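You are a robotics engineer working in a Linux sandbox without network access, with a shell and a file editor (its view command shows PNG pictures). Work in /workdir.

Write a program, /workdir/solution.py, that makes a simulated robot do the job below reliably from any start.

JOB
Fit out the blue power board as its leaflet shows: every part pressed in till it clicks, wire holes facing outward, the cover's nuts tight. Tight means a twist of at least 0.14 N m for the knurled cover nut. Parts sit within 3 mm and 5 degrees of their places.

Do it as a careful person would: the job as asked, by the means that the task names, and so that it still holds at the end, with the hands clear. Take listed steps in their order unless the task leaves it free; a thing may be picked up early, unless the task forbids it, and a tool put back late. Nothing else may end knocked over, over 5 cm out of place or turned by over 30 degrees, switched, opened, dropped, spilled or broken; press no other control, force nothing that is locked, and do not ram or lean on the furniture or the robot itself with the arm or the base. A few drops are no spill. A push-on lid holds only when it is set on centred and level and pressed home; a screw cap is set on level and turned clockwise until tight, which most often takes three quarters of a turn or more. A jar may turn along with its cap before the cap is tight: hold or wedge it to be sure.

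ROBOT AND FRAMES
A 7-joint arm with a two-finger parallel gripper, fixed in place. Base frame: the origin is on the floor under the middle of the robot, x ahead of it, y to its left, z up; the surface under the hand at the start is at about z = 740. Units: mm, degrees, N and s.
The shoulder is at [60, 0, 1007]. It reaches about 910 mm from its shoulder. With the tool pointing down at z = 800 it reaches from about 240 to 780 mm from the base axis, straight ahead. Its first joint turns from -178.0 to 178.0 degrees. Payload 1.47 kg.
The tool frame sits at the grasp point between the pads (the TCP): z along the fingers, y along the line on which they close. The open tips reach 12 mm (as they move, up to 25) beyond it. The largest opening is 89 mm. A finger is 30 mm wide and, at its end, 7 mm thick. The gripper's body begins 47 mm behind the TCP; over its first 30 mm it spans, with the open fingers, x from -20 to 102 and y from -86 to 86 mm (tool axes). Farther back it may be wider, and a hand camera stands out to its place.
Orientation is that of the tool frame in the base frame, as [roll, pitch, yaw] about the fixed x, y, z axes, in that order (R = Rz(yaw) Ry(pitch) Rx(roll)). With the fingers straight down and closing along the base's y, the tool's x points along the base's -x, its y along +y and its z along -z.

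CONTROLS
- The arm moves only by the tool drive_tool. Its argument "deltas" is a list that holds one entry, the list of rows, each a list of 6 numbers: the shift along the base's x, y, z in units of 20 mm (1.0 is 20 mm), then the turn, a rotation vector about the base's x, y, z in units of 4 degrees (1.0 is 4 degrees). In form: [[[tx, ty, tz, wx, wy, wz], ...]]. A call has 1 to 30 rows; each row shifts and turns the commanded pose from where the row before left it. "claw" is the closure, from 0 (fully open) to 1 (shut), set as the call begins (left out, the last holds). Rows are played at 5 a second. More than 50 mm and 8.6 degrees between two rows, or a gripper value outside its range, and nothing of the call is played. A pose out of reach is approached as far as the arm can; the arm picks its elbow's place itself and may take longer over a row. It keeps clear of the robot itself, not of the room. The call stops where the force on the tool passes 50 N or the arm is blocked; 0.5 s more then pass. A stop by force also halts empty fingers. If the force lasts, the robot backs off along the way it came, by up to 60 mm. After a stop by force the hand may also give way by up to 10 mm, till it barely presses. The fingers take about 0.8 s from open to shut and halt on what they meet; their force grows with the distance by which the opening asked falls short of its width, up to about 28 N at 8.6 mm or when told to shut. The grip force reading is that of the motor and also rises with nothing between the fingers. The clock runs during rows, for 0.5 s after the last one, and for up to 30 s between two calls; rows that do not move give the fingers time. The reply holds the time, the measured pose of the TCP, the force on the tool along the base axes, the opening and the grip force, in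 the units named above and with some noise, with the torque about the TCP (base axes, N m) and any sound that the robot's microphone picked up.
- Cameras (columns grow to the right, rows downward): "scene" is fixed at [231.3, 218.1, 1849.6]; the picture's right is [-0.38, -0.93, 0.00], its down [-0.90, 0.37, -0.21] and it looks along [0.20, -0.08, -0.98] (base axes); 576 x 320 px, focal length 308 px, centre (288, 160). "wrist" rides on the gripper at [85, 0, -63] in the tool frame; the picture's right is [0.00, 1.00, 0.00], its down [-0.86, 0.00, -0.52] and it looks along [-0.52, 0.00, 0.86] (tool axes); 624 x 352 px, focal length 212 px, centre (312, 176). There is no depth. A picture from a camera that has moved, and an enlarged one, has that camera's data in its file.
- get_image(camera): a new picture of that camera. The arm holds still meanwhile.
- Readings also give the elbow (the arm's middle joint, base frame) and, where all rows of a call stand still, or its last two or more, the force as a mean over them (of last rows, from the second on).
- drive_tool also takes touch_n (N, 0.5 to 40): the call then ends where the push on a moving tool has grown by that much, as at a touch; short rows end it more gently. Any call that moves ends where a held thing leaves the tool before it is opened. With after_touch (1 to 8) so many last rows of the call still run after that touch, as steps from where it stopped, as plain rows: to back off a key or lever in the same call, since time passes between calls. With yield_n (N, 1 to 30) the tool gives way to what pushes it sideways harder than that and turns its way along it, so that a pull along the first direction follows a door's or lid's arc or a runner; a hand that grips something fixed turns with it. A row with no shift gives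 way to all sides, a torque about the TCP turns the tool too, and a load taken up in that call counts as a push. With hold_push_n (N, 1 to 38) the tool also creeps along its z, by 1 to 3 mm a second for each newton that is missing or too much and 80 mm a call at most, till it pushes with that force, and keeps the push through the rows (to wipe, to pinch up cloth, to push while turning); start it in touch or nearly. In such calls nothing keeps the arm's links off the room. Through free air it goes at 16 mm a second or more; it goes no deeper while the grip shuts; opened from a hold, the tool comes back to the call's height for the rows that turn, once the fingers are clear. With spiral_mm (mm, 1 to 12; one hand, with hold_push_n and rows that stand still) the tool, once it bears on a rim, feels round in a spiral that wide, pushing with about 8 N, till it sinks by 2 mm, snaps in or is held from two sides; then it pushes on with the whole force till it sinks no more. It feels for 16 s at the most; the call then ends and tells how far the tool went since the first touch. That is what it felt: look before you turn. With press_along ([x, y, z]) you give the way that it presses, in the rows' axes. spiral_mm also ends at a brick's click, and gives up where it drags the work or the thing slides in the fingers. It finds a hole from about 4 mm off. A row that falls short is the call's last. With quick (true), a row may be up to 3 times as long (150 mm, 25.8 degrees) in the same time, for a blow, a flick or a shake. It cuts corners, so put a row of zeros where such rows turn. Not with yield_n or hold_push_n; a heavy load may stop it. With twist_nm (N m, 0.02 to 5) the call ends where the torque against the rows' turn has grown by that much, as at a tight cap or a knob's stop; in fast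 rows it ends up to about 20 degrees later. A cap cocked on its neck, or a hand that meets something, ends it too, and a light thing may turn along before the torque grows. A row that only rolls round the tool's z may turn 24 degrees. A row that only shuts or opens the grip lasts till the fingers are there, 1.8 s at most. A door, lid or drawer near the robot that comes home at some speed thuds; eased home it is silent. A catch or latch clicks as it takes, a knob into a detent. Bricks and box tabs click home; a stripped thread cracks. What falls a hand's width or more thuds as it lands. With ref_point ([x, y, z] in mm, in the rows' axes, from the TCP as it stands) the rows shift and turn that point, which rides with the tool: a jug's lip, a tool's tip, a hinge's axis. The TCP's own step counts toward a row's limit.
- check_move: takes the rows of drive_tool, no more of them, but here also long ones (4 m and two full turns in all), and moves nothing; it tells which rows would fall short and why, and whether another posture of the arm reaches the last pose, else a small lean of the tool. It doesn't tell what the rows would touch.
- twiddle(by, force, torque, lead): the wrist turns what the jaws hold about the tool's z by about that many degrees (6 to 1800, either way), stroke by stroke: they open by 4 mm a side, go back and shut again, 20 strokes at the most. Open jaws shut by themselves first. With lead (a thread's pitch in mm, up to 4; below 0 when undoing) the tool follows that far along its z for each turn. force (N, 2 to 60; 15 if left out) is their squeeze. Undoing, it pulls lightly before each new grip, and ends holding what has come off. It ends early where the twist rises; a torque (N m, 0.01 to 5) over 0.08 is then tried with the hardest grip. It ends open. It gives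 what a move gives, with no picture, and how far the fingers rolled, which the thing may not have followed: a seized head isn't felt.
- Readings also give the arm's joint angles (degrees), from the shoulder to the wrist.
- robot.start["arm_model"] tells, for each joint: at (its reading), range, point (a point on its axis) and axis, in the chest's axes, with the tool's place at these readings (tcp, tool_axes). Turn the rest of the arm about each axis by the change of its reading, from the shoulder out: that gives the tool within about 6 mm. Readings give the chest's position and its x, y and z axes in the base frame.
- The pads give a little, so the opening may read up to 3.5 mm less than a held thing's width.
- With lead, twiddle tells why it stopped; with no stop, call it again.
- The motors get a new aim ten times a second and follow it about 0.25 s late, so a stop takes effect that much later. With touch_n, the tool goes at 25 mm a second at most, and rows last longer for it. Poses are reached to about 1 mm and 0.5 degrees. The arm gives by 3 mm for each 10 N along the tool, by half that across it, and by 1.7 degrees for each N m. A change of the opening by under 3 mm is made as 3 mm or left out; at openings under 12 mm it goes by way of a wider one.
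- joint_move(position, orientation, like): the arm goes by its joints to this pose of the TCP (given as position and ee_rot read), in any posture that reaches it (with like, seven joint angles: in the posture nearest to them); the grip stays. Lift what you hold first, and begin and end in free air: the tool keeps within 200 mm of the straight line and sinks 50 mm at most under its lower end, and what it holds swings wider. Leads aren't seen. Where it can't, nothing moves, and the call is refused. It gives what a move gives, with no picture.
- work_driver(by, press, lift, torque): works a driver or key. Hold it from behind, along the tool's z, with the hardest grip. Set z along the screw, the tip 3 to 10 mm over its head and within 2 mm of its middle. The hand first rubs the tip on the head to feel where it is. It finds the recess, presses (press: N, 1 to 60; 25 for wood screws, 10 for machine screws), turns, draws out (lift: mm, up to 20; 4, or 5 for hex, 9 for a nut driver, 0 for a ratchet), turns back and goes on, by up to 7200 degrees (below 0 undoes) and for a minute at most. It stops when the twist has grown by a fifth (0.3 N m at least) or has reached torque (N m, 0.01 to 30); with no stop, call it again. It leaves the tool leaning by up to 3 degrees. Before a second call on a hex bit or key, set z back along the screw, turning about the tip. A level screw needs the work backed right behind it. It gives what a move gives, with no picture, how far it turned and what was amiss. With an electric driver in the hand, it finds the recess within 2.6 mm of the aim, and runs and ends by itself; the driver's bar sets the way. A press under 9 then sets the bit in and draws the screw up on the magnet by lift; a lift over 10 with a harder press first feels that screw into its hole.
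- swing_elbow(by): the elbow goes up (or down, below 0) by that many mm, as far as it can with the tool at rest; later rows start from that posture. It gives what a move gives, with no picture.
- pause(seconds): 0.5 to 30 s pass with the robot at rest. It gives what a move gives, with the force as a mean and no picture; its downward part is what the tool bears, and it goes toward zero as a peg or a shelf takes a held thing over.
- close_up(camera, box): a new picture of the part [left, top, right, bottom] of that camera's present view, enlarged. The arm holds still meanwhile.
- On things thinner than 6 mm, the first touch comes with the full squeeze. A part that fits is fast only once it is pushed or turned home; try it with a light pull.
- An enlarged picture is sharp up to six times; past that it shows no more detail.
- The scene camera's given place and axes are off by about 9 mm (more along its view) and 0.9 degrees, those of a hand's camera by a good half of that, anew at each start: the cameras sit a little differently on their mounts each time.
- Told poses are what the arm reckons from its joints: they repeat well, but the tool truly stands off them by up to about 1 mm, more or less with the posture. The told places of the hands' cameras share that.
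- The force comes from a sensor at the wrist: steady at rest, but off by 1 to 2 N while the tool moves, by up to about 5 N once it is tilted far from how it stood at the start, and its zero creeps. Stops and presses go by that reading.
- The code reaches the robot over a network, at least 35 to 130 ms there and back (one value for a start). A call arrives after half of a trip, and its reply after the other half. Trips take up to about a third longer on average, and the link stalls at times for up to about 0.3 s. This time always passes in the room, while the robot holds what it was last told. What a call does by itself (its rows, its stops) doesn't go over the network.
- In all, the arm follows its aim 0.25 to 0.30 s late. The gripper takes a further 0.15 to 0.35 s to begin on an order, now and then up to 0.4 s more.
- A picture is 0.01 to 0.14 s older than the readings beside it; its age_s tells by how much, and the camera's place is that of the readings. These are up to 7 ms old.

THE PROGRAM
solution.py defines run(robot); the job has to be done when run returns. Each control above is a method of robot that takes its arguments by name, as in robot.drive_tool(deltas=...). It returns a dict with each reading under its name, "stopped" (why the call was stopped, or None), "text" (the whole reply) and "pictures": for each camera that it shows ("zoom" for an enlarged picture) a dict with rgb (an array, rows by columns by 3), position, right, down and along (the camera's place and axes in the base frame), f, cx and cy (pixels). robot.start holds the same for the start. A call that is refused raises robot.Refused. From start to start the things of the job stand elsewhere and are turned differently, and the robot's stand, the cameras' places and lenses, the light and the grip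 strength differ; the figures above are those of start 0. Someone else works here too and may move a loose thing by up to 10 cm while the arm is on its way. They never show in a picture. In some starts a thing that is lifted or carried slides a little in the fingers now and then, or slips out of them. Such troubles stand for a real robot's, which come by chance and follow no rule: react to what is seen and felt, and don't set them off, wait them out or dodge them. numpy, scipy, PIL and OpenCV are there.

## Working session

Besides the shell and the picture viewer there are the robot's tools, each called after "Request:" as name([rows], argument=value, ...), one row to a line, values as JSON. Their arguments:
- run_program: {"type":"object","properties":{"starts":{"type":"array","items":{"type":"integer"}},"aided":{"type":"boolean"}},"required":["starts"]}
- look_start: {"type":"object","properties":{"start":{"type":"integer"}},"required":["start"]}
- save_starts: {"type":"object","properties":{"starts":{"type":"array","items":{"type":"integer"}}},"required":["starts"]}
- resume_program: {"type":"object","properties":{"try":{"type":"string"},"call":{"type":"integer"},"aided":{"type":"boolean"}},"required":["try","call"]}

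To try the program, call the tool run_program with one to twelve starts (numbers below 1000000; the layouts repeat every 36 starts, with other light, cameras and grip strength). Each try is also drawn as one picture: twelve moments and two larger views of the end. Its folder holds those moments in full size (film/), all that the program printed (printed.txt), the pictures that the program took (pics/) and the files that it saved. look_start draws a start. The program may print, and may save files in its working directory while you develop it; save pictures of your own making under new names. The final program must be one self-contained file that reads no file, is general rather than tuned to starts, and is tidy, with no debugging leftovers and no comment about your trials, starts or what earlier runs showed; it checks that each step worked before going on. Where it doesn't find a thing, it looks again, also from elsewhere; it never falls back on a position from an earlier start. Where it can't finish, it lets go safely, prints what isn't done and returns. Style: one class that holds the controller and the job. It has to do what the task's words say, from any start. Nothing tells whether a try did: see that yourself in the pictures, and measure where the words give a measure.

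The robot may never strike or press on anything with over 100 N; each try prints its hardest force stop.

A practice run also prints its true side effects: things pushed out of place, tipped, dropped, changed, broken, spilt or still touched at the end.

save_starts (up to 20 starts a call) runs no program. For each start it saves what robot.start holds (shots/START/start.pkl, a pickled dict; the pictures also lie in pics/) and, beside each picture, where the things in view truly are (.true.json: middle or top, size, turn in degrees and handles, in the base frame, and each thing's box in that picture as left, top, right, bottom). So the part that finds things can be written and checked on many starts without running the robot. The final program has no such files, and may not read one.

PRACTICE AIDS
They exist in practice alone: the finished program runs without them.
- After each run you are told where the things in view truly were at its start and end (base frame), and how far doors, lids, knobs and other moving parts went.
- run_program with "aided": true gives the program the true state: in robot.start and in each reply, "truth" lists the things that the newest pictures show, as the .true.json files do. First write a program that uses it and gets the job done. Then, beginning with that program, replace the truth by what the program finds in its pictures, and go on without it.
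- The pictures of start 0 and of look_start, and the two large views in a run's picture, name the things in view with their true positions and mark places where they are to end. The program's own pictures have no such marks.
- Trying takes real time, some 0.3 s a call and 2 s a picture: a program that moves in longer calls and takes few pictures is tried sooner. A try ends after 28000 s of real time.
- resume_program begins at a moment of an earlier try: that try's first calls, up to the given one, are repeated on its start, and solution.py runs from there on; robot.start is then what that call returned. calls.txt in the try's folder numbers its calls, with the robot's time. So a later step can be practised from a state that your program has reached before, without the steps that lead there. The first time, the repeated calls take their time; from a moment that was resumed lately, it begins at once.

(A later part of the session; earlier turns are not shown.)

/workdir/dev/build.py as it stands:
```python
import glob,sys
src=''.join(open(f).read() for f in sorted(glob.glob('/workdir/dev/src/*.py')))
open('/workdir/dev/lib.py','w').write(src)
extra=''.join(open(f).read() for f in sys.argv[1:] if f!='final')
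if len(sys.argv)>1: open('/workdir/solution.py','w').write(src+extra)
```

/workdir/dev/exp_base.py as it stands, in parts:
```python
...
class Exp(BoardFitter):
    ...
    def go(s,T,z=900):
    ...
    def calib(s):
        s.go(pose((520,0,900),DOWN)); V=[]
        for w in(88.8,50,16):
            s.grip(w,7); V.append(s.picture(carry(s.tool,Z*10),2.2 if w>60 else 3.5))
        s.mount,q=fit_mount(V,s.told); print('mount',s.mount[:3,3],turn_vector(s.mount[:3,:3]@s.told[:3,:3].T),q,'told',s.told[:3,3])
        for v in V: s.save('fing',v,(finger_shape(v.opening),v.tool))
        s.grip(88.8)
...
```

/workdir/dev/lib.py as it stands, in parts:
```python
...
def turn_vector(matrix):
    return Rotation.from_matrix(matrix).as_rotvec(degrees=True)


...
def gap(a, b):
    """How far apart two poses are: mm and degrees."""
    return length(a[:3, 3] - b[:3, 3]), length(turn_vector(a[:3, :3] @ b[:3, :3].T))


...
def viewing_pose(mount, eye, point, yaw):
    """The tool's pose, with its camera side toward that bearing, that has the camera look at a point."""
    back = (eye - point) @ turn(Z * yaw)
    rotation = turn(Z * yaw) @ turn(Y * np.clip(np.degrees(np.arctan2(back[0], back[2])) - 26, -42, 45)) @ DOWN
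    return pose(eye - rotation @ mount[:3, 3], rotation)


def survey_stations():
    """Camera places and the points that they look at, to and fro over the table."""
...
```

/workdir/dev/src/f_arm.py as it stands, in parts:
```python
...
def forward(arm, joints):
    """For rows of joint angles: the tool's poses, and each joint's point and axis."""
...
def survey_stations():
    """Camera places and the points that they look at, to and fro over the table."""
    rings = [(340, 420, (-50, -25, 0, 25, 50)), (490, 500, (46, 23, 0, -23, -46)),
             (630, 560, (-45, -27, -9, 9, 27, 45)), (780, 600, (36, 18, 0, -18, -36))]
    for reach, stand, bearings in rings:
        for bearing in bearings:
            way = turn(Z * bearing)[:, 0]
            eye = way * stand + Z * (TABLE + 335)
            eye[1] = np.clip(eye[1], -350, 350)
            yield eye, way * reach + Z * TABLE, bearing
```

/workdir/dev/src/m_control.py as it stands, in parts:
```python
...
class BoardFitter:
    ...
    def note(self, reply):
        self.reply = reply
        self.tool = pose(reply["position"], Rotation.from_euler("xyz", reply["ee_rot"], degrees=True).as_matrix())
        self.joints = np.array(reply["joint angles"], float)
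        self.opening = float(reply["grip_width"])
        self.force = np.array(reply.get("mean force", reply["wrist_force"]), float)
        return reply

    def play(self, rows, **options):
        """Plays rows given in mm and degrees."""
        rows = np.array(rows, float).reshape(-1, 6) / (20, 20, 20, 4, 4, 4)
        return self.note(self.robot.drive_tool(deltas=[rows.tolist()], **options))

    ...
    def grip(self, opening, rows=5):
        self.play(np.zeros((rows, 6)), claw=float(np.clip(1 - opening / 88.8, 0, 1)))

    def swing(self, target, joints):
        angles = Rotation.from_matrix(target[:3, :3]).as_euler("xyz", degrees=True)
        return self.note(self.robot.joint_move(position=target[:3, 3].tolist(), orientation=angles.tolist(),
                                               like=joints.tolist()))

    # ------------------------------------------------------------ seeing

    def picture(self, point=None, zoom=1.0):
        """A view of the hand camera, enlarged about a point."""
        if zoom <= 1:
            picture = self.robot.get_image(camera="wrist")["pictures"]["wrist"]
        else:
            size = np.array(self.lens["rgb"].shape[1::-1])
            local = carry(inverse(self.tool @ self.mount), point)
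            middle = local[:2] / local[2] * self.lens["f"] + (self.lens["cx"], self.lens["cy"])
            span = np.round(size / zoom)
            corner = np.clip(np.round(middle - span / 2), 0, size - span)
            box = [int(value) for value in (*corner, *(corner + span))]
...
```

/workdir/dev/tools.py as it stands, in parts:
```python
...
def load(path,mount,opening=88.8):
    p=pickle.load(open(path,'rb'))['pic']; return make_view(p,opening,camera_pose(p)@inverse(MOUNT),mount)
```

```bash
cd /workdir && cat dev/exp_base.py
```

```text
import pickle,time
np.set_printoptions(suppress=True,precision=2,linewidth=170)
def draw(view,shape,frame,img=None,color=(255,0,255),gain=1.6):
    if img is None: img=(255*(view.rgb/255.)**(1/gain)).astype(np.uint8)
    idx,p,c=seen_edges(shape,carry(inverse(frame),view.camera[:3,3])); P=carry(frame,p); g=in_sight(view,P)
    T=shape.tangent[idx]@frame[:3,:3].T*shape.span[idx,None]*.22
    for a,b in zip(project(view,(P-T)[g])[0],project(view,(P+T)[g])[0]):
        cv2.line(img,tuple((a*16).astype(int).tolist()),tuple((b*16).astype(int).tolist()),color,1,cv2.LINE_AA,4)
    return img
class Exp(BoardFitter):
    n=0
    def go(s,T,z=900):
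        if s.tool[2,3]<z-1: s.shift(Z*(z-s.tool[2,3]))
        H=T.copy(); H[2,3]=max(z,T[2,3]); q,ok=postures(s.arm,H[None])
        if not ok[0]: print('ik?',q)
        r=joint_route(s.arm,s.joints,q[0])
        for k,j in enumerate(r):
            try: s.swing(H if k==len(r)-1 else forward(s.arm,j[None])[0][0],j)
            except s.robot.Refused as e: print('refused',e,s.joints,j); raise
            if s.reply['stopped']: s.say('STOP')
        if T[2,3]<z: s.line(T)
    def say(s,t):
        r=s.reply; snd=[l for l in r['text'].split('\n') if not l.split(':')[0] in('clock','position','ee_rot','wrist_force','ft_torque','grip_width','gripper_force','joint angles','elbow','chest position','chest axes','mean force') and 'joints allow' not in l]
        print(t,r['clock'],s.tool[:3,3],'F',s.force,'w',s.opening,r['gripper_force'],'|',r['stopped'],[l[:230] for l in snd if not l.startswith('truth')],flush=True)
    def save(s,name,v,*draws):
        img=None
        for sh,f in draws: img=draw(v,sh,f,img)
        if img is None: img=v.rgb
        s.n+=1; cv2.imwrite(f'x{s.n:02d}_{name}.png',img[...,::-1])
        pickle.dump(dict(rgb=v.rgb,tool=v.tool,camera=v.camera,f=v.f,centre=v.centre,opening=v.opening),open(f'x{s.n:02d}_{name}.pkl','wb'))
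    def calib(s):
        s.go(pose((520,0,900),DOWN)); V=[]
        for w in(88.8,50,16):
            s.grip(w,7); V.append(s.picture(carry(s.tool,Z*10),2.2 if w>60 else 3.5))
        s.mount,q=fit_mount(V,s.told); print('mount',s.mount[:3,3],turn_vector(s.mount[:3,:3]@s.told[:3,:3].T),q,'told',s.told[:3,3])
        for v in V: s.save('fing',v,(finger_shape(v.opening),v.tool))
        s.grip(88.8)
    def look(s,P,az,el,d,zoom):
        R=turn(Z*az)@turn(Y*(el-31.2))@DOWN; c=np.array(P,float)-R@s.mount[:3,2]*d
        T=pose(c-R@s.mount[:3,3],R); s.go(T,min(T[2,3],900)); v=s.picture(P,zoom); return v
    def find(s,shape,c,ups=(X,-X,Y,-Y,Z,-Z),az=None,rots=None):
        c=np.array(c,float); b=bearing_of(c) if az is None else az
        V=[s.look(c,b+a,e,d,5) for a,e,d in((-70,40,190),(0,10,200),(70,40,190))]
        R=rest_rotations(ups,8) if rots is None else rots; pl=grid_places(c,3,[c[2]]); pat=[]
        for v in V:
            maps,cut,mid,zoom,half=edge_maps(v,c,45,.75); pat.append((v,np.array(maps+[0*maps[0]]).ravel(),mid,zoom,half))
        tot,low=coarse_poses(pat,shape,R,pl,0); out=[]
        for sc,f in best_poses(tot,shape,R,pl,12):
            f,dr=fit_shape(V,shape,f); out.append((edge_support(V,shape,f,dr),f,dr))
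        out.sort(key=lambda a:-a[0][0]); _,f,dr=out[0]
        print('find',np.round([o[0] for o in out[:3]],2).tolist(),carry(f,shape.middle),'low',carry(f,shape.corners)[:,2].min(),'up',f[2,:3],'yaw',yaw_of(f),dr.T)
        s.save('find',V[0],(shape,shifted(f,dr[0]))); return f
    def find_board(s,guess):
        V=[s.look(guess[:3,3],a,e,240,1.9) for a,e in((-80,30),(0,10),(80,30))]
        f,dr=fit_shape(V,BOARD,guess,reaches=(4,3,2,1.5,1,.7,.5),spread=(9,9,9,1,1,9)); print('board',f[:3,3],yaw_of(f),f[2,:3],dr.T,edge_support(V,BOARD,f,dr))
        s.save('board',V[1],(BOARD,shifted(f,dr[1]))); s.board=f; return f
    def probe(s,name,x,y,z,R=DOWN):
        t=tip_of(s.opening); s.go(pose((x,y,z+t+6),R),z+t+50)
        s.shift(-Z*10,1.5,touch_n=2.5); a=s.tool[2,3]-t,s.force[2]; s.play(np.zeros((3,6))); b=s.tool[2,3]-t,s.force[2]
        s.shift(-Z*1.5,1,rest=3); c=s.tool[2,3]-t,s.force[2]; s.shift(Z*8,rest=3)
        print('probe',name,z,np.round([a,b,c],2).tolist(),s.force)
    def cmp(s,tag=''):
        D=inverse(s.tool)@camera_pose(s.lastpic)@inverse(s.told); print('cmp',tag,s.reply['position'],s.reply['ee_rot'],D[:3,3],turn_vector(D[:3,:3]),s.lastpic['position'],s.lastpic['along'])
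    def down_grasp(s,P,xaxis,zc,w):
        # tool x along xaxis (world), vertical, tips at part height zc
        c=carry(P,(0,0,zc)); return pose(c+Z*tip_of(w),hand_down(bearing_of(np.array(xaxis))))
    def roll_grasp(s,P,up,tilt,za,hc,w):
        up=np.array(up,float); t=np.radians(tilt); z=-up*np.cos(t)-Z*np.sin(t); x=up*np.sin(t)-Z*np.cos(t); R=np.c_[x,np.cross(z,x),z]
        return P@pose(up*hc+Z*za-R@(-15.7,0,tip_of(w)),R)
    def take(s,T,w,shape,P,extra=12):
        s.grip(w+extra); s.go(shifted(T,Z*12),T[2,3]+70); s.settle(shifted(T,Z*12)); s.line(T,4,touch_n=4); s.say('down'); s.grip(0,9); s.say('shut')
        H=inverse(s.tool)@P; s.shift(Z*50); s.say('lift'); return s.inhand(shape,H)
    def inhand(s,shape,H):
        v=s.picture(carry(s.tool@H,shape.middle),4); f,_=fit_shape([v],shape,s.tool@H,reaches=(3,2,1.5,1,.7,.5,.4),spread=(2,1,2,3,8,3),axes=s.tool[:3,:3])
        H2=inverse(s.tool)@f; print('inhand',H2[:3,3]-H[:3,3],turn_vector(H2[:3,:3]@H[:3,:3].T),edge_support([v],shape,f)); s.save('hand',v,(shape,f)); return H2
    def insert(s,shape,H,seat,sym=0,off=(0,0),maxf=32):
        S=s.board@flat_pose(*seat,sym); T=shifted(S,Z*(shape.pins+8))@inverse(H)
        s.go(T,T[2,3]+70); s.settle(T); v=s.picture(S[:3,3]+Z*10,3)
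        f,_=fit_shape([v],shape,s.tool@H,reaches=(1.5,1,.7,.5,.4),spread=(1,.5,1,2,4,2),axes=s.tool[:3,:3]); v.screens=[(f,shape.boxes)]
        B,_=fit_shape([v],BOARD,s.board,reaches=(2,1.5,1,.7,.5,.4),spread=(3,3,.3,.2,.2,2)); v.screens=[]
        print('hover',(inverse(s.tool)@f)[:3,3]-H[:3,3],'board',carry(B,seat)-carry(s.board,seat),yaw_of(B)-yaw_of(s.board)); s.save('hover',v,(shape,f),(BOARD,B))
        H=inverse(s.tool)@f; S=B@flat_pose(seat[0]+off[0],seat[1]+off[1],seat[2],sym); T=shifted(S,Z*(shape.pins+3))@inverse(H); s.line(T,3); s.settle(T,.25)
        s.shift(-Z*5,2,touch_n=2); e=inverse(S)@s.tool@H; print('   touch',e[:3,3]-Z*shape.pins,s.force)
        snap=s.push(lambda:(inverse(S)@s.tool@H)[:3,3],maxf)
        w=s.opening; s.grip(w+7); s.say('open'); s.shift(Z*25); v=s.picture(S[:3,3]+Z*10,4)
        f,_=fit_shape([v],shape,S,reaches=(2,1.5,1,.7,.5,.4),spread=(.3,.3,5,2,2,2)); print('seated',(inverse(S)@f)[:3,3],edge_support([v],shape,f)); s.save('seated',v,(shape,f))
        s.grip(0,8); top=shape.body[1,2]; T=pose(carry(S,(0,0,top+8+tip_of(0))),s.tool[:3,:3]); s.line(T,10); s.settle(T); s.shift(-Z*10,2,touch_n=2)
        s.push(lambda:(inverse(S)@s.tool)[:3,3]-Z*(top+tip_of(0)),36,3)
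        s.shift(Z*50)
    def push(s,where,maxf,step=1.6):
        p0=s.tool[:3,3].copy(); sent=np.zeros(3); log=[]; snap=False
        for k in range(22):
            f=s.force; d=np.r_[f[:2]*.2*(f[2]>2),-step]; s.play([np.r_[d,0,0,0],np.zeros(6),np.zeros(6)]); sent+=d; e=where(); snd=s.extra()
            log.append(f'{e[2]:.1f}:{s.force[2]:.0f}'+(str(snd) if snd else '')); snap|=bool(snd)
            if s.force[2]>maxf or e[2]<-1.5 or snap: break
        print('   push',' '.join(log),'end',e,s.force); s.play([np.r_[(s.tool[:3,3]-p0-sent)*.9,0,0,0],np.zeros(6),np.zeros(6)]); print('   relax',s.force); return snap
    def extra(s):
        return [l[:200] for l in s.reply['text'].split('\n') if l and not l.split(':')[0] in('clock','position','ee_rot','wrist_force','ft_torque','grip_width','gripper_force','joint angles','elbow','chest position','chest axes','mean force') and 'joints allow' not in l and not l.startswith('truth')]
    def roll(s,shape,c,za,hc,w_of,place=None,tilt=60,drop=0.0):
        P=s.find(shape,c); up=np.round(P[2,:3]); half=abs(up)@shape.body[1]; a=np.cross(up,Z); w=abs(a)@(shape.body[1]-shape.body[0])
        T=s.roll_grasp(P,up,tilt,za,-half+hc,w); q,ok=postures(s.arm,np.array([T,shifted(T,Z*70)])); print('roll ik',q[0],ok)
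        if not ok.all(): return None
        s.grip(w+12); s.go(shifted(T,Z*15),T[2,3]+70); s.settle(shifted(T,Z*15)); s.line(T,3,touch_n=3); s.say('down'); print('  at',(inverse(T)@s.tool)[:3,3]); s.grip(0,9); s.say('shut')
        H=inverse(s.tool)@P; s.shift(Z*60); s.say('lift'); H=s.inhand(shape,H)
        if place is None:
            best=None
            for yaw in range(0,360,15):
                S=flat_pose(c[0],c[1],740+shape.pins,yaw); T=S@inverse(H); q,ok=postures(s.arm,T[None]); cost=np.abs(q[0]-s.joints).max()
                if ok[0] and (best is None or cost<best[0]): best=cost,S
            S=best[1]
        else:
            S=min(place,key=lambda S:np.abs(postures(s.arm,(S@inverse(H))[None])[0][0]-s.joints).max())
        T=shifted(S,Z*15)@inverse(H); print('low hand',carry(S@inverse(H),hand_points(round(w)))[:,2].min())
        s.go(T,T[2,3]+60); s.say('there'); H=s.inhand(shape,H); T=shifted(S,Z*6)@inverse(H); s.settle(T)
        s.shift(-Z*(8-drop),1.5,touch_n=1.5); s.say('set'); print('   pose',(inverse(S)@s.tool@H)[:3,3],turn_vector((inverse(S)@s.tool@H)[:3,:3]))
        s.grip(w+12); s.shift(Z*50); s.grip(88.8); return S
```

View /workdir/start0/pics/000_scene.png

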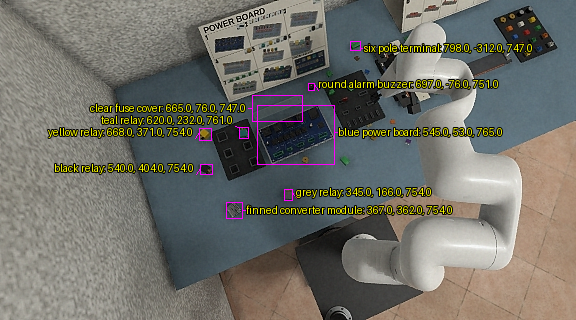

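```bash
cd /workdir && ls runs pics shots/3 shots/3/pics; cat runs/013*/printed.txt | tail -20; python3 -c "
import pickle
s=pickle.load(open('shots/3/start.pkl','rb'))
for k,v in s.items():
    if k=='pictures': print({c:{a:(b.shape if hasattr(b,'shape') else b) for a,b in p.items()} for c,p in v.items()})
    else: print(k,str(v)[:900])
"; cat shots/3/pics/*scene.true.json | head -c 1500
```

```text
pics:
a.png
b.png
board.png
c.png
fing.png
leaf.png
m.png
m_scene0.png
m_scene1.png
m_wrist0.png
m_wrist1.png
p0.png
p1.png

runs:
002_start1
004_start0
005_start0
006_start0
007_start0
008_start0
009_start0
010_start36
011_start36
012_start36
013_start0
013_start1

shots/3:
pics
start.pkl

shots/3/pics:
000_scene.json
000_scene.png
000_scene.true.json
000_wrist.json
000_wrist.png
000_wrist.true.json
  File "<frozen runpy>", line 88, in _run_code
  File "solution.py", line 942, in run
    s.go(viewing_pose(s.mount,eye,point,yaw)); V.append(pack(s.picture(point,2)))
    ~~~~^^^^^^^^^^^^^^^^^^^^^^^^^^^^^^^^^^^^^
  File "solution.py", line 832, in go
    try: s.swing(H if k==len(r)-1 else forward(s.arm,j[None])[0][0],j)
         ~~~~~~~^^^^^^^^^^^^^^^^^^^^^^^^^^^^^^^^^^^^^^^^^^^^^^^^^^^^^^
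  File "solution.py", line 795, in swing
    return self.note(self.robot.joint_move(position=target[:3, 3].tolist(), orientation=angles.tolist(),
                     ~~~~~~~~~~~~~~~~~~~~~^^^^^^^^^^^^^^^^^^^^^^^^^^^^^^^^^^^^^^^^^^^^^^^^^^^^^^^^^^^^^^
                                           like=joints.tolist()))
                                           ^^^^^^^^^^^^^^^^^^^^^
           ~~~~~~~~~~~~^^
Refused: it found no way there; nothing moved
stopped None
text clock: 0.0
position: [453.7, -89.9, 989.7]
ee_rot: [179.9, -0.1, -179.8]
wrist_force: [0.0, 0.0, 0.0]
ft_torque: [0.0, 0.0, 0.0]
grip_width: 88.7
gripper_force: 0.0
joint angles: [-100.1, -50.6, 65.4, 123.5, 44.8, 85.4, 129.2]
elbow: [144.1, 201.0, 1210.0]
chest position: [-0.0, 0.1, 1007.1]
chest axes: [[1.0, 0.0004, 0.0], [-0.0004, 1.0, 0.0], [0.0, 0.0, 1.0]]
clock 0.0
position [453.7, -89.9, 989.7]
ee_rot [179.9, -0.1, -179.8]
wrist_force [0.0, 0.0, 0.0]
ft_torque [0.0, 0.0, 0.0]
grip_width 88.7
gripper_force 0.0
joint angles [-100.1, -50.6, 65.4, 123.5, 44.8, 85.4, 129.2]
elbow [144.1, 201.0, 1210.0]
chest position [-0.0, 0.1, 1007.1]
chest axes [[1.0, 0.0004, 0.0], [-0.0004, 1.0, 0.0], [0.0, 0.0, 1.0]]
{'scene': {'position': (3,), 'right': (3,), 'down': (3,), 'along': (3,), 'f': 403.7, 'cx': 288.0, 'cy': 160.0, 'age_s': 0.035, 'rgb': (320, 576, 3)}, 'wrist': {'position': (3,), 'right': (3,), 'down': (3,), 'along': (3,), 'f': 212.1, 'cx': 312.0, 'cy': 176.0, 'age_s': 0.037, 'rgb': (352, 624, 3)}}
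arm_model {'at': [-100.08, -50.61, 65.38, 123.55, 44.79, 85.42, 129.19], 'range': [[-175.0, 175.0], [-116.0, 118.0], [-175.0, 175.0], [-3.0, 181.0], [-175.0, 175.0], [-95.0, 178.0], [-175.0, 175.0]], 'point': [[60.0, 0.0, 0.0], [60.0, 0.0, 0.0], [99.6, 222.9, 185.9], [144.2, 200.9, 202.8], [406.0, -31.7, 229.4], [406.0, -31.7, 229.4], [454.0, -90.2, 132.2]], 'axis': [[0.0, 0.0, 1.0], [0.9846, -0.1751, 0.0], [0.1353, 0.7609, 0.6346], [0.5112, 0.4951, -0.7026], [0.6326, -0.7701, -0.0824], [0.7727, 0.6348, -0.0006], [-0.0021, 0.0016, -1.0]], 'slides': [False, False, False, False, False, False, False], 'tcp': [453.7, -90.0, -17.6], 'tool_axes': [[-1.0, -0.0037, 0.0021], [-0.0037, 1.0, 0.0016], [-0.0021, 0.0016, -1.0]]}
{"time_s": 0.0, "things": [{"name": "blue power board", "centre": [371.0, 48.0, 765.0], "size": [256.0, 146.0, 50.0], "yaw": -84.0, "tilt": 0, "foot_top_z": [740.0, 790.0], "box": [137, 157, 239, 236]}, {"name": "clear fuse cover", "centre": [618.0, -42.0, 747.0], "size": [194.0, 34.0, 15.0], "yaw": -82.0, "tilt": 0, "foot_top_z": [740.0, 755.0], "box": [262, 158, 322, 201]}, {"name": "black relay", "centre": [431.0, 322.0, 754.0], "size": [28.0, 28.0, 36.0], "yaw": 139.0, "tilt": 90, "foot_top_z": [740.0, 768.0], "box": [164, 128, 179, 141]}, {"name": "grey relay", "centre": [706.0, 78.0, 754.0], "size": [28.0, 28.0, 36.0], "yaw": 170.0, "tilt": 90, "foot_top_z": [740.0, 768.0], "box": [287, 138, 301, 152]}, {"name": "yellow relay", "centre": [716.0, 164.0, 754.0], "size": [28.0, 28.0, 36.0], "yaw": 163.0, "tilt": 90, "foot_top_z": [740.0, 768.0], "box": [274, 125, 288, 138]}, {"name": "teal relay", "centre": [623.0, 107.0, 754.0], "size": [28.0, 28.0, 36.0], "yaw": -32.0, "tilt": 90, "foot_top_z": [740.0, 768.0], "box": [257, 142, 270, 156]}, {"name": "purple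 blade fuse", "centre": [532.0, 22.0, 742.0], "size": [5.0, 19.0, 19.0], "yaw": 54.0, "tilt": 87, "foot_top_z": [739.0, 746.0], "box": [245, 176, 253, 181]}, {"name": "orange blade fuse", "centre": [698.0, -175.0, 746.0], "size": [5.0, 19.0, 19.0], "yaw": 0.0, "tilt": 98, "foot_top_z": [740.0, 752.0], "box": [344, 193, 353, 200]}, {"name": "brown blade fuse", "centre": [524.0, -215.0, 748.0], "size": [5.0, 19.0, 19.0], 
```

```bash
cd /workdir && cat > dev/exp1.py <<'EOF'

def pack(v): return dict(png=cv2.imencode('.png',v.rgb)[1],tool=v.tool,camera=v.camera,f=v.f,centre=v.centre,opening=v.opening)
def run(robot):
    s=Exp(robot); s.save=lambda *a:None
    s.calib()
    for eye,point,yaw in survey_stations():
        T=viewing_pose(s.mount,eye,point,yaw)
        try: s.go(T); print('ok',T[:3,3],s.joints,s.reply['elbow'])
        except robot.Refused as e:
            way=np.r_[(T[:3,3]-s.tool[:3,3])/20,turn_vector(T[:3,:3]@s.tool[:3,:3].T)/4]
            r=robot.check_move(deltas=[[(way/20).tolist()]*20]); print('REF',T[:3,3],r['text'][:400])
EOF
python3 dev/build.py dev/exp_base.py dev/exp1.py; python3 - <<'EOF'
import json,glob,collections
c=collections.Counter()
for f in glob.glob('/workdir/shots/*/pics/*.true.json'):
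    for t in json.load(open(f))['things']: c[t['name']]+=1
print(c)
EOF
```

```text
Counter({'blue power board': 72, 'clear fuse cover': 72, 'black relay': 72, 'grey relay': 72, 'yellow relay': 72, 'purple blade fuse': 72, 'red blade fuse': 72, 'yellow blade fuse': 72, 'finned converter module': 72, 'round alarm buzzer': 72, 'six pole terminal': 72, 'two pole terminal': 72, 'teal relay': 70, 'orange blade fuse': 70, 'brown blade fuse': 70, 'blue blade fuse': 70, 'four pole terminal': 6, 'three pole terminal': 2})
```

Request:
run_program(starts=[0])

```text
start 0: the program ran to its end; ended at 46 s after 31 calls; force stops 0; side effects: none; picture: runs/014_start0/film.png
truly, at the start (base frame, mm): blue power board middle [545.0, 53.0, 765.0], turned -89.0 degrees; clear fuse cover middle [665.0, 76.0, 747.0], turned -89.0 degrees; black relay middle [540.0, 404.0, 754.0], turned -136.0 degrees; grey relay middle [345.0, 166.0, 754.0], turned -28.0 degrees; yellow relay middle [668.0, 371.0, 754.0], turned 118.0 degrees; teal relay middle [620.0, 232.0, 761.0], turned 169.0 degrees; purple blade fuse middle [356.0, -325.0, 742.0], turned 132.0 degrees; orange blade fuse middle [452.0, -309.0, 742.0], turned -26.0 degrees; brown blade fuse middle [744.0, -298.0, 742.0], turned -75.0 degrees; red blade fuse middle [595.0, -173.0, 756.0], turned -12.0 degrees; blue blade fuse middle [673.0, -306.0, 742.0], turned 130.0 degrees; yellow blade fuse middle [469.0, -217.0, 749.0], turned -178.0 degrees; finned converter module middle [367.0, 362.0, 754.0], turned -167.0 degrees; round alarm buzzer middle [697.0, -76.0, 751.0], turned -34.0 degrees; six pole terminal middle [798.0, -312.0, 747.0], turned -86.0 degrees; two pole terminal middle [645.0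, -138.0, 753.0], turned 113.0 degrees
truly, at the end (base frame, mm): blue power board middle [545.0, 53.0, 765.0], turned -89.0 degrees; clear fuse cover middle [665.0, 76.0, 747.0], turned -89.0 degrees; black relay middle [540.0, 404.0, 754.0], turned -136.0 degrees; grey relay middle [345.0, 166.0, 754.0], turned -28.0 degrees; yellow relay middle [668.0, 371.0, 754.0], turned 118.0 degrees; teal relay middle [620.0, 232.0, 761.0], turned 169.0 degrees; purple blade fuse middle [356.0, -325.0, 742.0], turned 132.0 degrees; orange blade fuse middle [452.0, -309.0, 742.0], turned -26.0 degrees; brown blade fuse middle [744.0, -298.0, 742.0], turned -75.0 degrees; red blade fuse middle [595.0, -173.0, 756.0], turned -12.0 degrees; blue blade fuse middle [673.0, -306.0, 742.0], turned 130.0 degrees; yellow blade fuse middle [469.0, -217.0, 749.0], turned -178.0 degrees; finned converter module middle [367.0, 362.0, 754.0], turned -167.0 degrees; round alarm buzzer middle [697.0, -76.0, 751.0], turned -34.0 degrees; six pole terminal middle [798.0, -312.0, 747.0], turned -86.0 degrees; two pole terminal middle [645.0, -138.0, 753.0], turned 113.0 degrees
mount [ 90.26   3.71 -75.73] [-0.5  -0.51  0.55] 0.9721078938714773 told [ 85.7   0.3 -63.1]
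refused it found no way there; nothing moved [-27.1 -18.    5.1 140.5   0.3  54.5  -4.3] [-58.98 -43.16  -0.01 154.22   2.33  56.55 -10.04]
REF [ 226.78 -264.49  981.44] every row is in reach
ok [ 317.31 -143.87  981.44] [-29.6 -47.7  -0.2 156.4   1.   58.9  -5.3] [-98.0, 89.1, 1242.9]
ok [348.38   3.71 981.44] [  0.8 -49.6   0.3 157.4  -0.3  59.6   1.2] [-129.1, -2.2, 1237.0]
ok [314.17 150.59 981.44] [ 30.8 -47.5   0.7 156.4  -1.   58.7   6.8] [-94.9, -92.0, 1243.9]
ok [221.09 269.26 981.44] [ 59.1 -42.9   1.4 154.1  -1.8  56.4  11. ] [-24.2, -138.0, 1256.9]
ok [310.69 317.4  967.81] [ 52.8 -28.7  -0.3 153.1  -5.9  30.7  11. ] [3.0, -76.0, 1289.1]
ok [411.74 178.81 968.84] [ 26.9 -30.8   0.4 154.2  -2.3  32.2   6.1] [-34.1, -47.0, 1286.0]
ok [448.88   3.71 968.84] [  0.5 -32.2   0.2 155.   -0.4  32.7   0.8] [-52.0, -1.1, 1282.9]
ok [ 414.64 -171.97  968.84] [-26.1 -30.7  -0.3 153.9   2.4  32.8  -5.1] [-34.0, 45.9, 1286.1]
ok [ 316.02 -312.24  967.81] [-50.1 -29.   -1.3 153.4   3.5  30.4  -8.1] [-2.1, 72.8, 1288.8]
ok [ 387.   -335.77  958.32] [-44.7 -16.5   0.2 156.2   6.7  -1.4  -6.5] [37.0, 22.8, 1303.0]
ok [ 478.46 -239.62  959.84] [-28.5 -14.2  -0.4 150.5   9.9   6.2 -11.3] [41.1, 9.9, 1304.0]
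ok [529.09 -80.04 959.84] [ -9.3 -15.6  -0.3 152.    1.2   5.9  -1.6] [32.0, 4.1, 1303.0]
ok [527.93  87.37 959.84] [  9.  -15.6   1.  151.9  -5.5   6.1   6.4] [32.1, -2.7, 1303.2]
ok [475.09 246.24 959.84] [ 29.1 -14.1   0.1 150.2 -13.6   6.5  15.3] [41.8, -10.0, 1304.1]
ok [381.75 341.02 958.32] [ 43.1 -16.7   1.9 156.3 -10.   -1.8  10.2] [34.0, -22.0, 1303.0]
ok [469.96 343.36 958.32] [ 31.5  -3.5   4.3 142.1 -29.4  -0.6  29.3] [87.1, 21.0, 1302.8]
ok [553.88 183.87 958.32] [ 23.6  -5.1  -6.7 144.1 -24.2  -1.   22.8] [86.1, 5.0, 1303.0]
ok [583.59   3.71 958.32] [ -0.1  -5.7  -0.3 145.9  -4.1  -2.3   3.8] [83.2, -0.1, 1304.1]
ok [ 556.18 -176.81  958.32] [-14.8  -5.3  -2.6 145.1  13.5  -1.9 -13.3] [83.8, -9.1, 1303.8]
ok [ 474.32 -337.35  958.32] [-34.3  -3.7  -1.1 142.6  25.   -1.  -24.6] [86.9, -20.0, 1302.9]
```

```bash
cd /workdir && python3 - <<'EOF'
import re
p='dev/src/m_control.py'
s=open(p).read()
old=s[s.index("    def swing(self, target, joints):"):s.index("    # ------------------------------------------------------------ seeing")]
new='''    def swing(self, target, joints):
        """Goes to a pose by the joints; where that is refused, along the same curve in rows."""
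        angles = Rotation.from_matrix(target[:3, :3]).as_euler("xyz", degrees=True)
        try:
            self.note(self.robot.joint_move(position=target[:3, 3].tolist(), orientation=angles.tolist(),
                                            like=joints.tolist()))
        except self.robot.Refused:
            curve = forward(self.arm, np.linspace(self.joints, joints, int(np.abs(joints - self.joints).max() / 2) + 3))[0]
            curve[0], curve[-1] = self.tool, target
            rows = np.c_[np.diff(curve[:, :3, 3], axis=0),
                         turn_vector(curve[1:, :3, :3] @ np.swapaxes(curve[:-1, :3, :3], 1, 2))]
            for first in range(0, len(rows), 30):
                if self.play(rows[first:first + 30])["stopped"]:
                    break
            print('SWING fallback',self.reply['stopped'],gap(self.tool,target))

'''
open(p,'w').write(s.replace(old,new))
p='dev/src/f_arm.py'
s=open(p).read()
s=s.replace("(340, 420, (-50, -25, 0, 25, 50))","(340, 440, (-50, -25, 0, 25, 50))")
open(p,'w').write(s)
EOF
cat > dev/exp1.py <<'EOF'

def pack(v): return dict(png=cv2.imencode('.png',v.rgb)[1],tool=v.tool,camera=v.camera,f=v.f,centre=v.centre,opening=v.opening)
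def run(robot):
    s=Exp(robot); truth={}
    def learn(r):
        for t in r.get('truth',[]) or []: truth[(t['name'],round(t['centre'][0]/8),round(t['centre'][1]/8)) if 'nut' in t['name'] else t['name']]=t
    learn(robot.start); cu=robot.close_up
    def close_up(**k): r=cu(**k); learn(r); return r
    s.robot=Record(close_up=close_up,**{k:getattr(robot,k) for k in('drive_tool','joint_move','get_image','Refused')})
    s.save=lambda *a:None
    s.calib(); V=[]
    for eye,point,yaw in survey_stations():
        s.go(viewing_pose(s.mount,eye,point,yaw)); V.append(pack(s.picture(point,2)))
    pickle.dump(dict(views=V,truth=list(truth.values()),mount=s.mount),open('survey.pkl','wb')); print(len(truth))
EOF
python3 dev/build.py dev/exp_base.py dev/exp1.py
```

```text
(no output)
```

Request:
run_program(starts=[0,3], aided=true)

```text
start 0: the program ran to its end; ended at 45 s after 51 calls; force stops 0; side effects: none; picture: runs/015_start0/film.png
truly, at the start (base frame, mm): blue power board middle [545.0, 53.0, 765.0], turned -89.0 degrees; clear fuse cover middle [665.0, 76.0, 747.0], turned -89.0 degrees; black relay middle [540.0, 404.0, 754.0], turned -136.0 degrees; grey relay middle [345.0, 166.0, 754.0], turned -28.0 degrees; yellow relay middle [668.0, 371.0, 754.0], turned 118.0 degrees; teal relay middle [620.0, 232.0, 761.0], turned 169.0 degrees; purple blade fuse middle [356.0, -325.0, 742.0], turned 132.0 degrees; orange blade fuse middle [452.0, -309.0, 742.0], turned -26.0 degrees; brown blade fuse middle [744.0, -298.0, 742.0], turned -75.0 degrees; red blade fuse middle [595.0, -173.0, 756.0], turned -12.0 degrees; blue blade fuse middle [673.0, -306.0, 742.0], turned 130.0 degrees; yellow blade fuse middle [469.0,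 -217.0, 749.0], turned -178.0 degrees; finned converter module middle [367.0, 362.0, 754.0], turned -167.0 degrees; round alarm buzzer middle [697.0, -76.0, 751.0], turned -34.0 degrees; six pole terminal middle [798.0, -312.0, 747.0], turned -86.0 degrees; two pole terminal middle [645.0, -138.0, 753.0], turned 113.0 degrees
truly, at the end (base frame, mm): blue power board middle [545.0, 53.0, 765.0], turned -89.0 degrees; clear fuse cover middle [665.0, 76.0, 747.0], turned -89.0 degrees; black relay middle [540.0, 404.0, 754.0], turned -136.0 degrees; grey relay middle [345.0, 166.0, 754.0], turned -28.0 degrees; yellow relay middle [668.0, 371.0, 754.0], turned 118.0 degrees; teal relay middle [620.0, 232.0, 761.0], turned 169.0 degrees; purple blade fuse middle [356.0, -325.0, 742.0], turned 132.0 degrees; orange blade fuse middle [452.0, -309.0, 742.0], turned -26.0 degrees; brown blade fuse middle [744.0, -298.0, 742.0], turned -75.0 degrees; red blade fuse middle [595.0, -173.0, 756.0], turned -12.0 degrees; blue blade fuse middle [673.0, -306.0, 742.0], turned 130.0 degrees; yellow blade fuse middle [469.0, -217.0, 749.0], turned -178.0 degrees; finned converter module middle [367.0, 362.0, 754.0], turned -167.0 degrees; round alarm buzzer middle [697.0, -76.0, 751.0], turned -34.0 degrees; six pole terminal middle [798.0, -312.0, 747.0], turned -86.0 degrees; two pole terminal middle [645.0, -138.0, 753.0], turned 113.0 degrees
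mount [ 90.25   3.74 -75.74] [-0.49 -0.5   0.56] 0.9724465103809997 told [ 85.7   0.3 -63.1]
16

start 3: the program ran to its end; ended at 54 s after 53 calls; force stops 0; side effects: none; picture: runs/015_start3/film.png
truly, at the start (base frame, mm): blue power board middle [371.0, 48.0, 765.0], turned -84.0 degrees; clear fuse cover middle [618.0, -42.0, 747.0], turned -82.0 degrees; black relay middle [431.0, 322.0, 754.0], turned 139.0 degrees; grey relay middle [706.0, 78.0, 754.0], turned 170.0 degrees; yellow relay middle [716.0, 164.0, 754.0], turned 163.0 degrees; teal relay middle [623.0, 107.0, 754.0], turned -32.0 degrees; purple blade fuse middle [532.0, 22.0, 742.0], turned 54.0 degrees; orange blade fuse middle [698.0, -175.0, 746.0], turned 0.0 degrees; brown blade fuse middle [524.0, -215.0, 748.0], turned -165.0 degrees; red blade fuse middle [562.0, -334.0, 748.0], turned 178.0 degrees; blue blade fuse middle [428.0, -159.0, 742.0], turned 7.0 degrees; yellow blade fuse middle [532.0, -130.0, 742.0], turned -78.0 degrees; finned converter module middle [735.0, 254.0, 754.0], turned -97.0 degrees; round alarm buzzer middle [716.0, 6.0, 751.0], turned 78.0 degrees; six pole terminal middle [414.0, -294.0, 747.0], turned 132.0 degrees; two pole terminal middle [379.0, -231.0, 747.0], turned -113.0 degrees
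truly, at the end (base frame, mm): blue power board middle [371.0, 48.0, 765.0], turned -84.0 degrees; clear fuse cover middle [618.0, -42.0, 747.0], turned -82.0 degrees; grey relay middle [706.0, 78.0, 754.0], turned 170.0 degrees; teal relay middle [623.0, 107.0, 754.0], turned -32.0 degrees; orange blade fuse middle [698.0, -175.0, 746.0], turned 0.0 degrees; brown blade fuse middle [524.0, -215.0, 748.0], turned -165.0 degrees; red blade fuse middle [562.0, -334.0, 748.0], turned 178.0 degrees; blue blade fuse middle [428.0, -159.0, 742.0], turned 7.0 degrees; yellow blade fuse middle [532.0, -130.0, 742.0], turned -78.0 degrees; finned converter module middle [735.0, 254.0, 754.0], turned -97.0 degrees; round alarm buzzer middle [716.0, 6.0, 751.0], turned 78.0 degrees; six pole terminal middle [414.0, -294.0, 747.0], turned 132.0 degrees; two pole terminal middle [379.0, -231.0, 747.0], turned -113.0 degrees; four pole terminal middle [701.0, -340.0, 747.0], turned 42.0 degrees; three pole terminal middle [454.0, -140.0, 747.0], turned 106.0 degrees; five pole terminal middle [743.0, -283.0, 747.0], turned -60.0 degrees
mount [ 88.59   3.25 -76.63] [ 0.23 -0.02  0.63] 0.7567417493931866 told [ 85.71   0.11 -62.75]
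16
```

```bash
cd /workdir && cat > dev/exp1.py <<'EOF'

def pack(v): return dict(png=cv2.imencode('.png',v.rgb)[1],tool=v.tool,camera=v.camera,f=v.f,centre=v.centre,opening=v.opening)
def run(robot):
    s=Exp(robot); C=[]
    s.save=lambda n,v,*a:C.append(pack(v))
    s.calib(); V=[]
    for eye,point,yaw in survey_stations():
        s.go(viewing_pose(s.mount,eye,point,yaw)); V.append(pack(s.picture(point,2)))
    pickle.dump(dict(views=V,calib=C,mount=s.mount,told=s.told,truth=robot.start['truth']),open('survey.pkl','wb'))
EOF
python3 dev/build.py dev/exp_base.py dev/exp1.py; python3 - <<'EOF'
import json,numpy as np
for k in range(36):
    T=json.load(open(f'/workdir/shots/{k}/pics/000_scene.true.json'))['things']
    b=T[0]; odd=[(t['name'].split()[0][:3]+t['name'].split()[-1][:1],t['tilt']) for t in T[2:] if min(abs(t['tilt']-a) for a in(0,90))>8]
    far=max(np.hypot(*t['centre'][:2]) for t in T)
    print(k,b['centre'][:2],b['yaw'],'cov',T[1]['centre'][:2],'far',int(far),odd)
EOF
```

```text
0 [545.0, 53.0] -89.0 cov [665.0, 76.0] far 856 [('redf', 19), ('yelf', 180)]
1 [560.0, -6.0] -93.0 cov [673.0, -12.0] far 796 []
2 [534.0, -25.0] -89.0 cov [679.0, 8.0] far 775 [('yelr', 102), ('tear', 110)]
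3 [371.0, 48.0] -84.0 cov [618.0, -42.0] far 777 []
4 [602.0, 193.0] -90.0 cov [714.0, 176.0] far 907 [('roub', 29)]
5 [439.0, -11.0] -30.0 cov [639.0, -51.0] far 802 [('blar', 180)]
6 [544.0, -21.0] -93.0 cov [688.0, -14.0] far 760 []
7 [540.0, -1.0] -91.0 cov [653.0, 10.0] far 818 []
8 [548.0, -12.0] -90.0 cov [671.0, -6.0] far 742 [('purf', 72)]
9 [543.0, 44.0] -92.0 cov [670.0, 80.0] far 820 []
10 [548.0, -12.0] -90.0 cov [660.0, -52.0] far 813 [('yelr', 101), ('tear', 104)]
11 [546.0, -10.0] -92.0 cov [709.0, -44.0] far 802 [('purf', 104), ('oraf', 115)]
12 [404.0, 143.0] 2.0 cov [674.0, 144.0] far 841 [('redf', 32)]
13 [548.0, -12.0] -90.0 cov [673.0, 11.0] far 863 []
14 [466.0, 94.0] -171.0 cov [673.0, 102.0] far 859 [('bluf', 72)]
15 [598.0, 88.0] -90.0 cov [734.0, 86.0] far 893 []
16 [548.0, 88.0] -90.0 cov [720.0, 107.0] far 746 []
17 [543.0, 128.0] -90.0 cov [725.0, 224.0] far 852 []
18 [548.0, 88.0] -90.0 cov [667.0, 79.0] far 771 []
19 [537.0, 92.0] -84.0 cov [666.0, 76.0] far 894 []
20 [545.0, 1.0] -92.0 cov [373.0, 40.0] far 820 [('oraf', 80)]
21 [548.0, 138.0] -90.0 cov [665.0, 167.0] far 780 []
22 [545.0, 94.0] -91.0 cov [673.0, 88.0] far 826 [('yelf', 180)]
23 [490.0, 139.0] 167.0 cov [696.0, 135.0] far 809 []
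24 [612.0, 123.0] -92.0 cov [723.0, 138.0] far 905 [('blar', 101)]
25 [548.0, -12.0] -90.0 cov [671.0, 4.0] far 843 [('oraf', 61)]
26 [598.0, 38.0] -90.0 cov [768.0, 48.0] far 876 []
27 [556.0, -16.0] -89.0 cov [673.0, -12.0] far 761 [('blar', 74), ('sixt', 53)]
28 [537.0, -102.0] -90.0 cov [381.0, -10.0] far 755 [('twot', 180)]
29 [555.0, 178.0] -88.0 cov [705.0, 193.0] far 846 []
30 [601.0, 151.0] -90.0 cov [749.0, 107.0] far 851 []
31 [455.0, -127.0] 177.0 cov [665.0, -123.0] far 837 []
32 [560.0, 46.0] -87.0 cov [720.0, 33.0] far 795 [('finm', 16)]
33 [423.0, 53.0] -178.0 cov [628.0, -12.0] far 775 []
34 [598.0, 138.0] -90.0 cov [708.0, 145.0] far 855 [('finm', 28)]
35 [548.0, 38.0] -90.0 cov [666.0, 40.0] far 830 [('purf', 106)]
```

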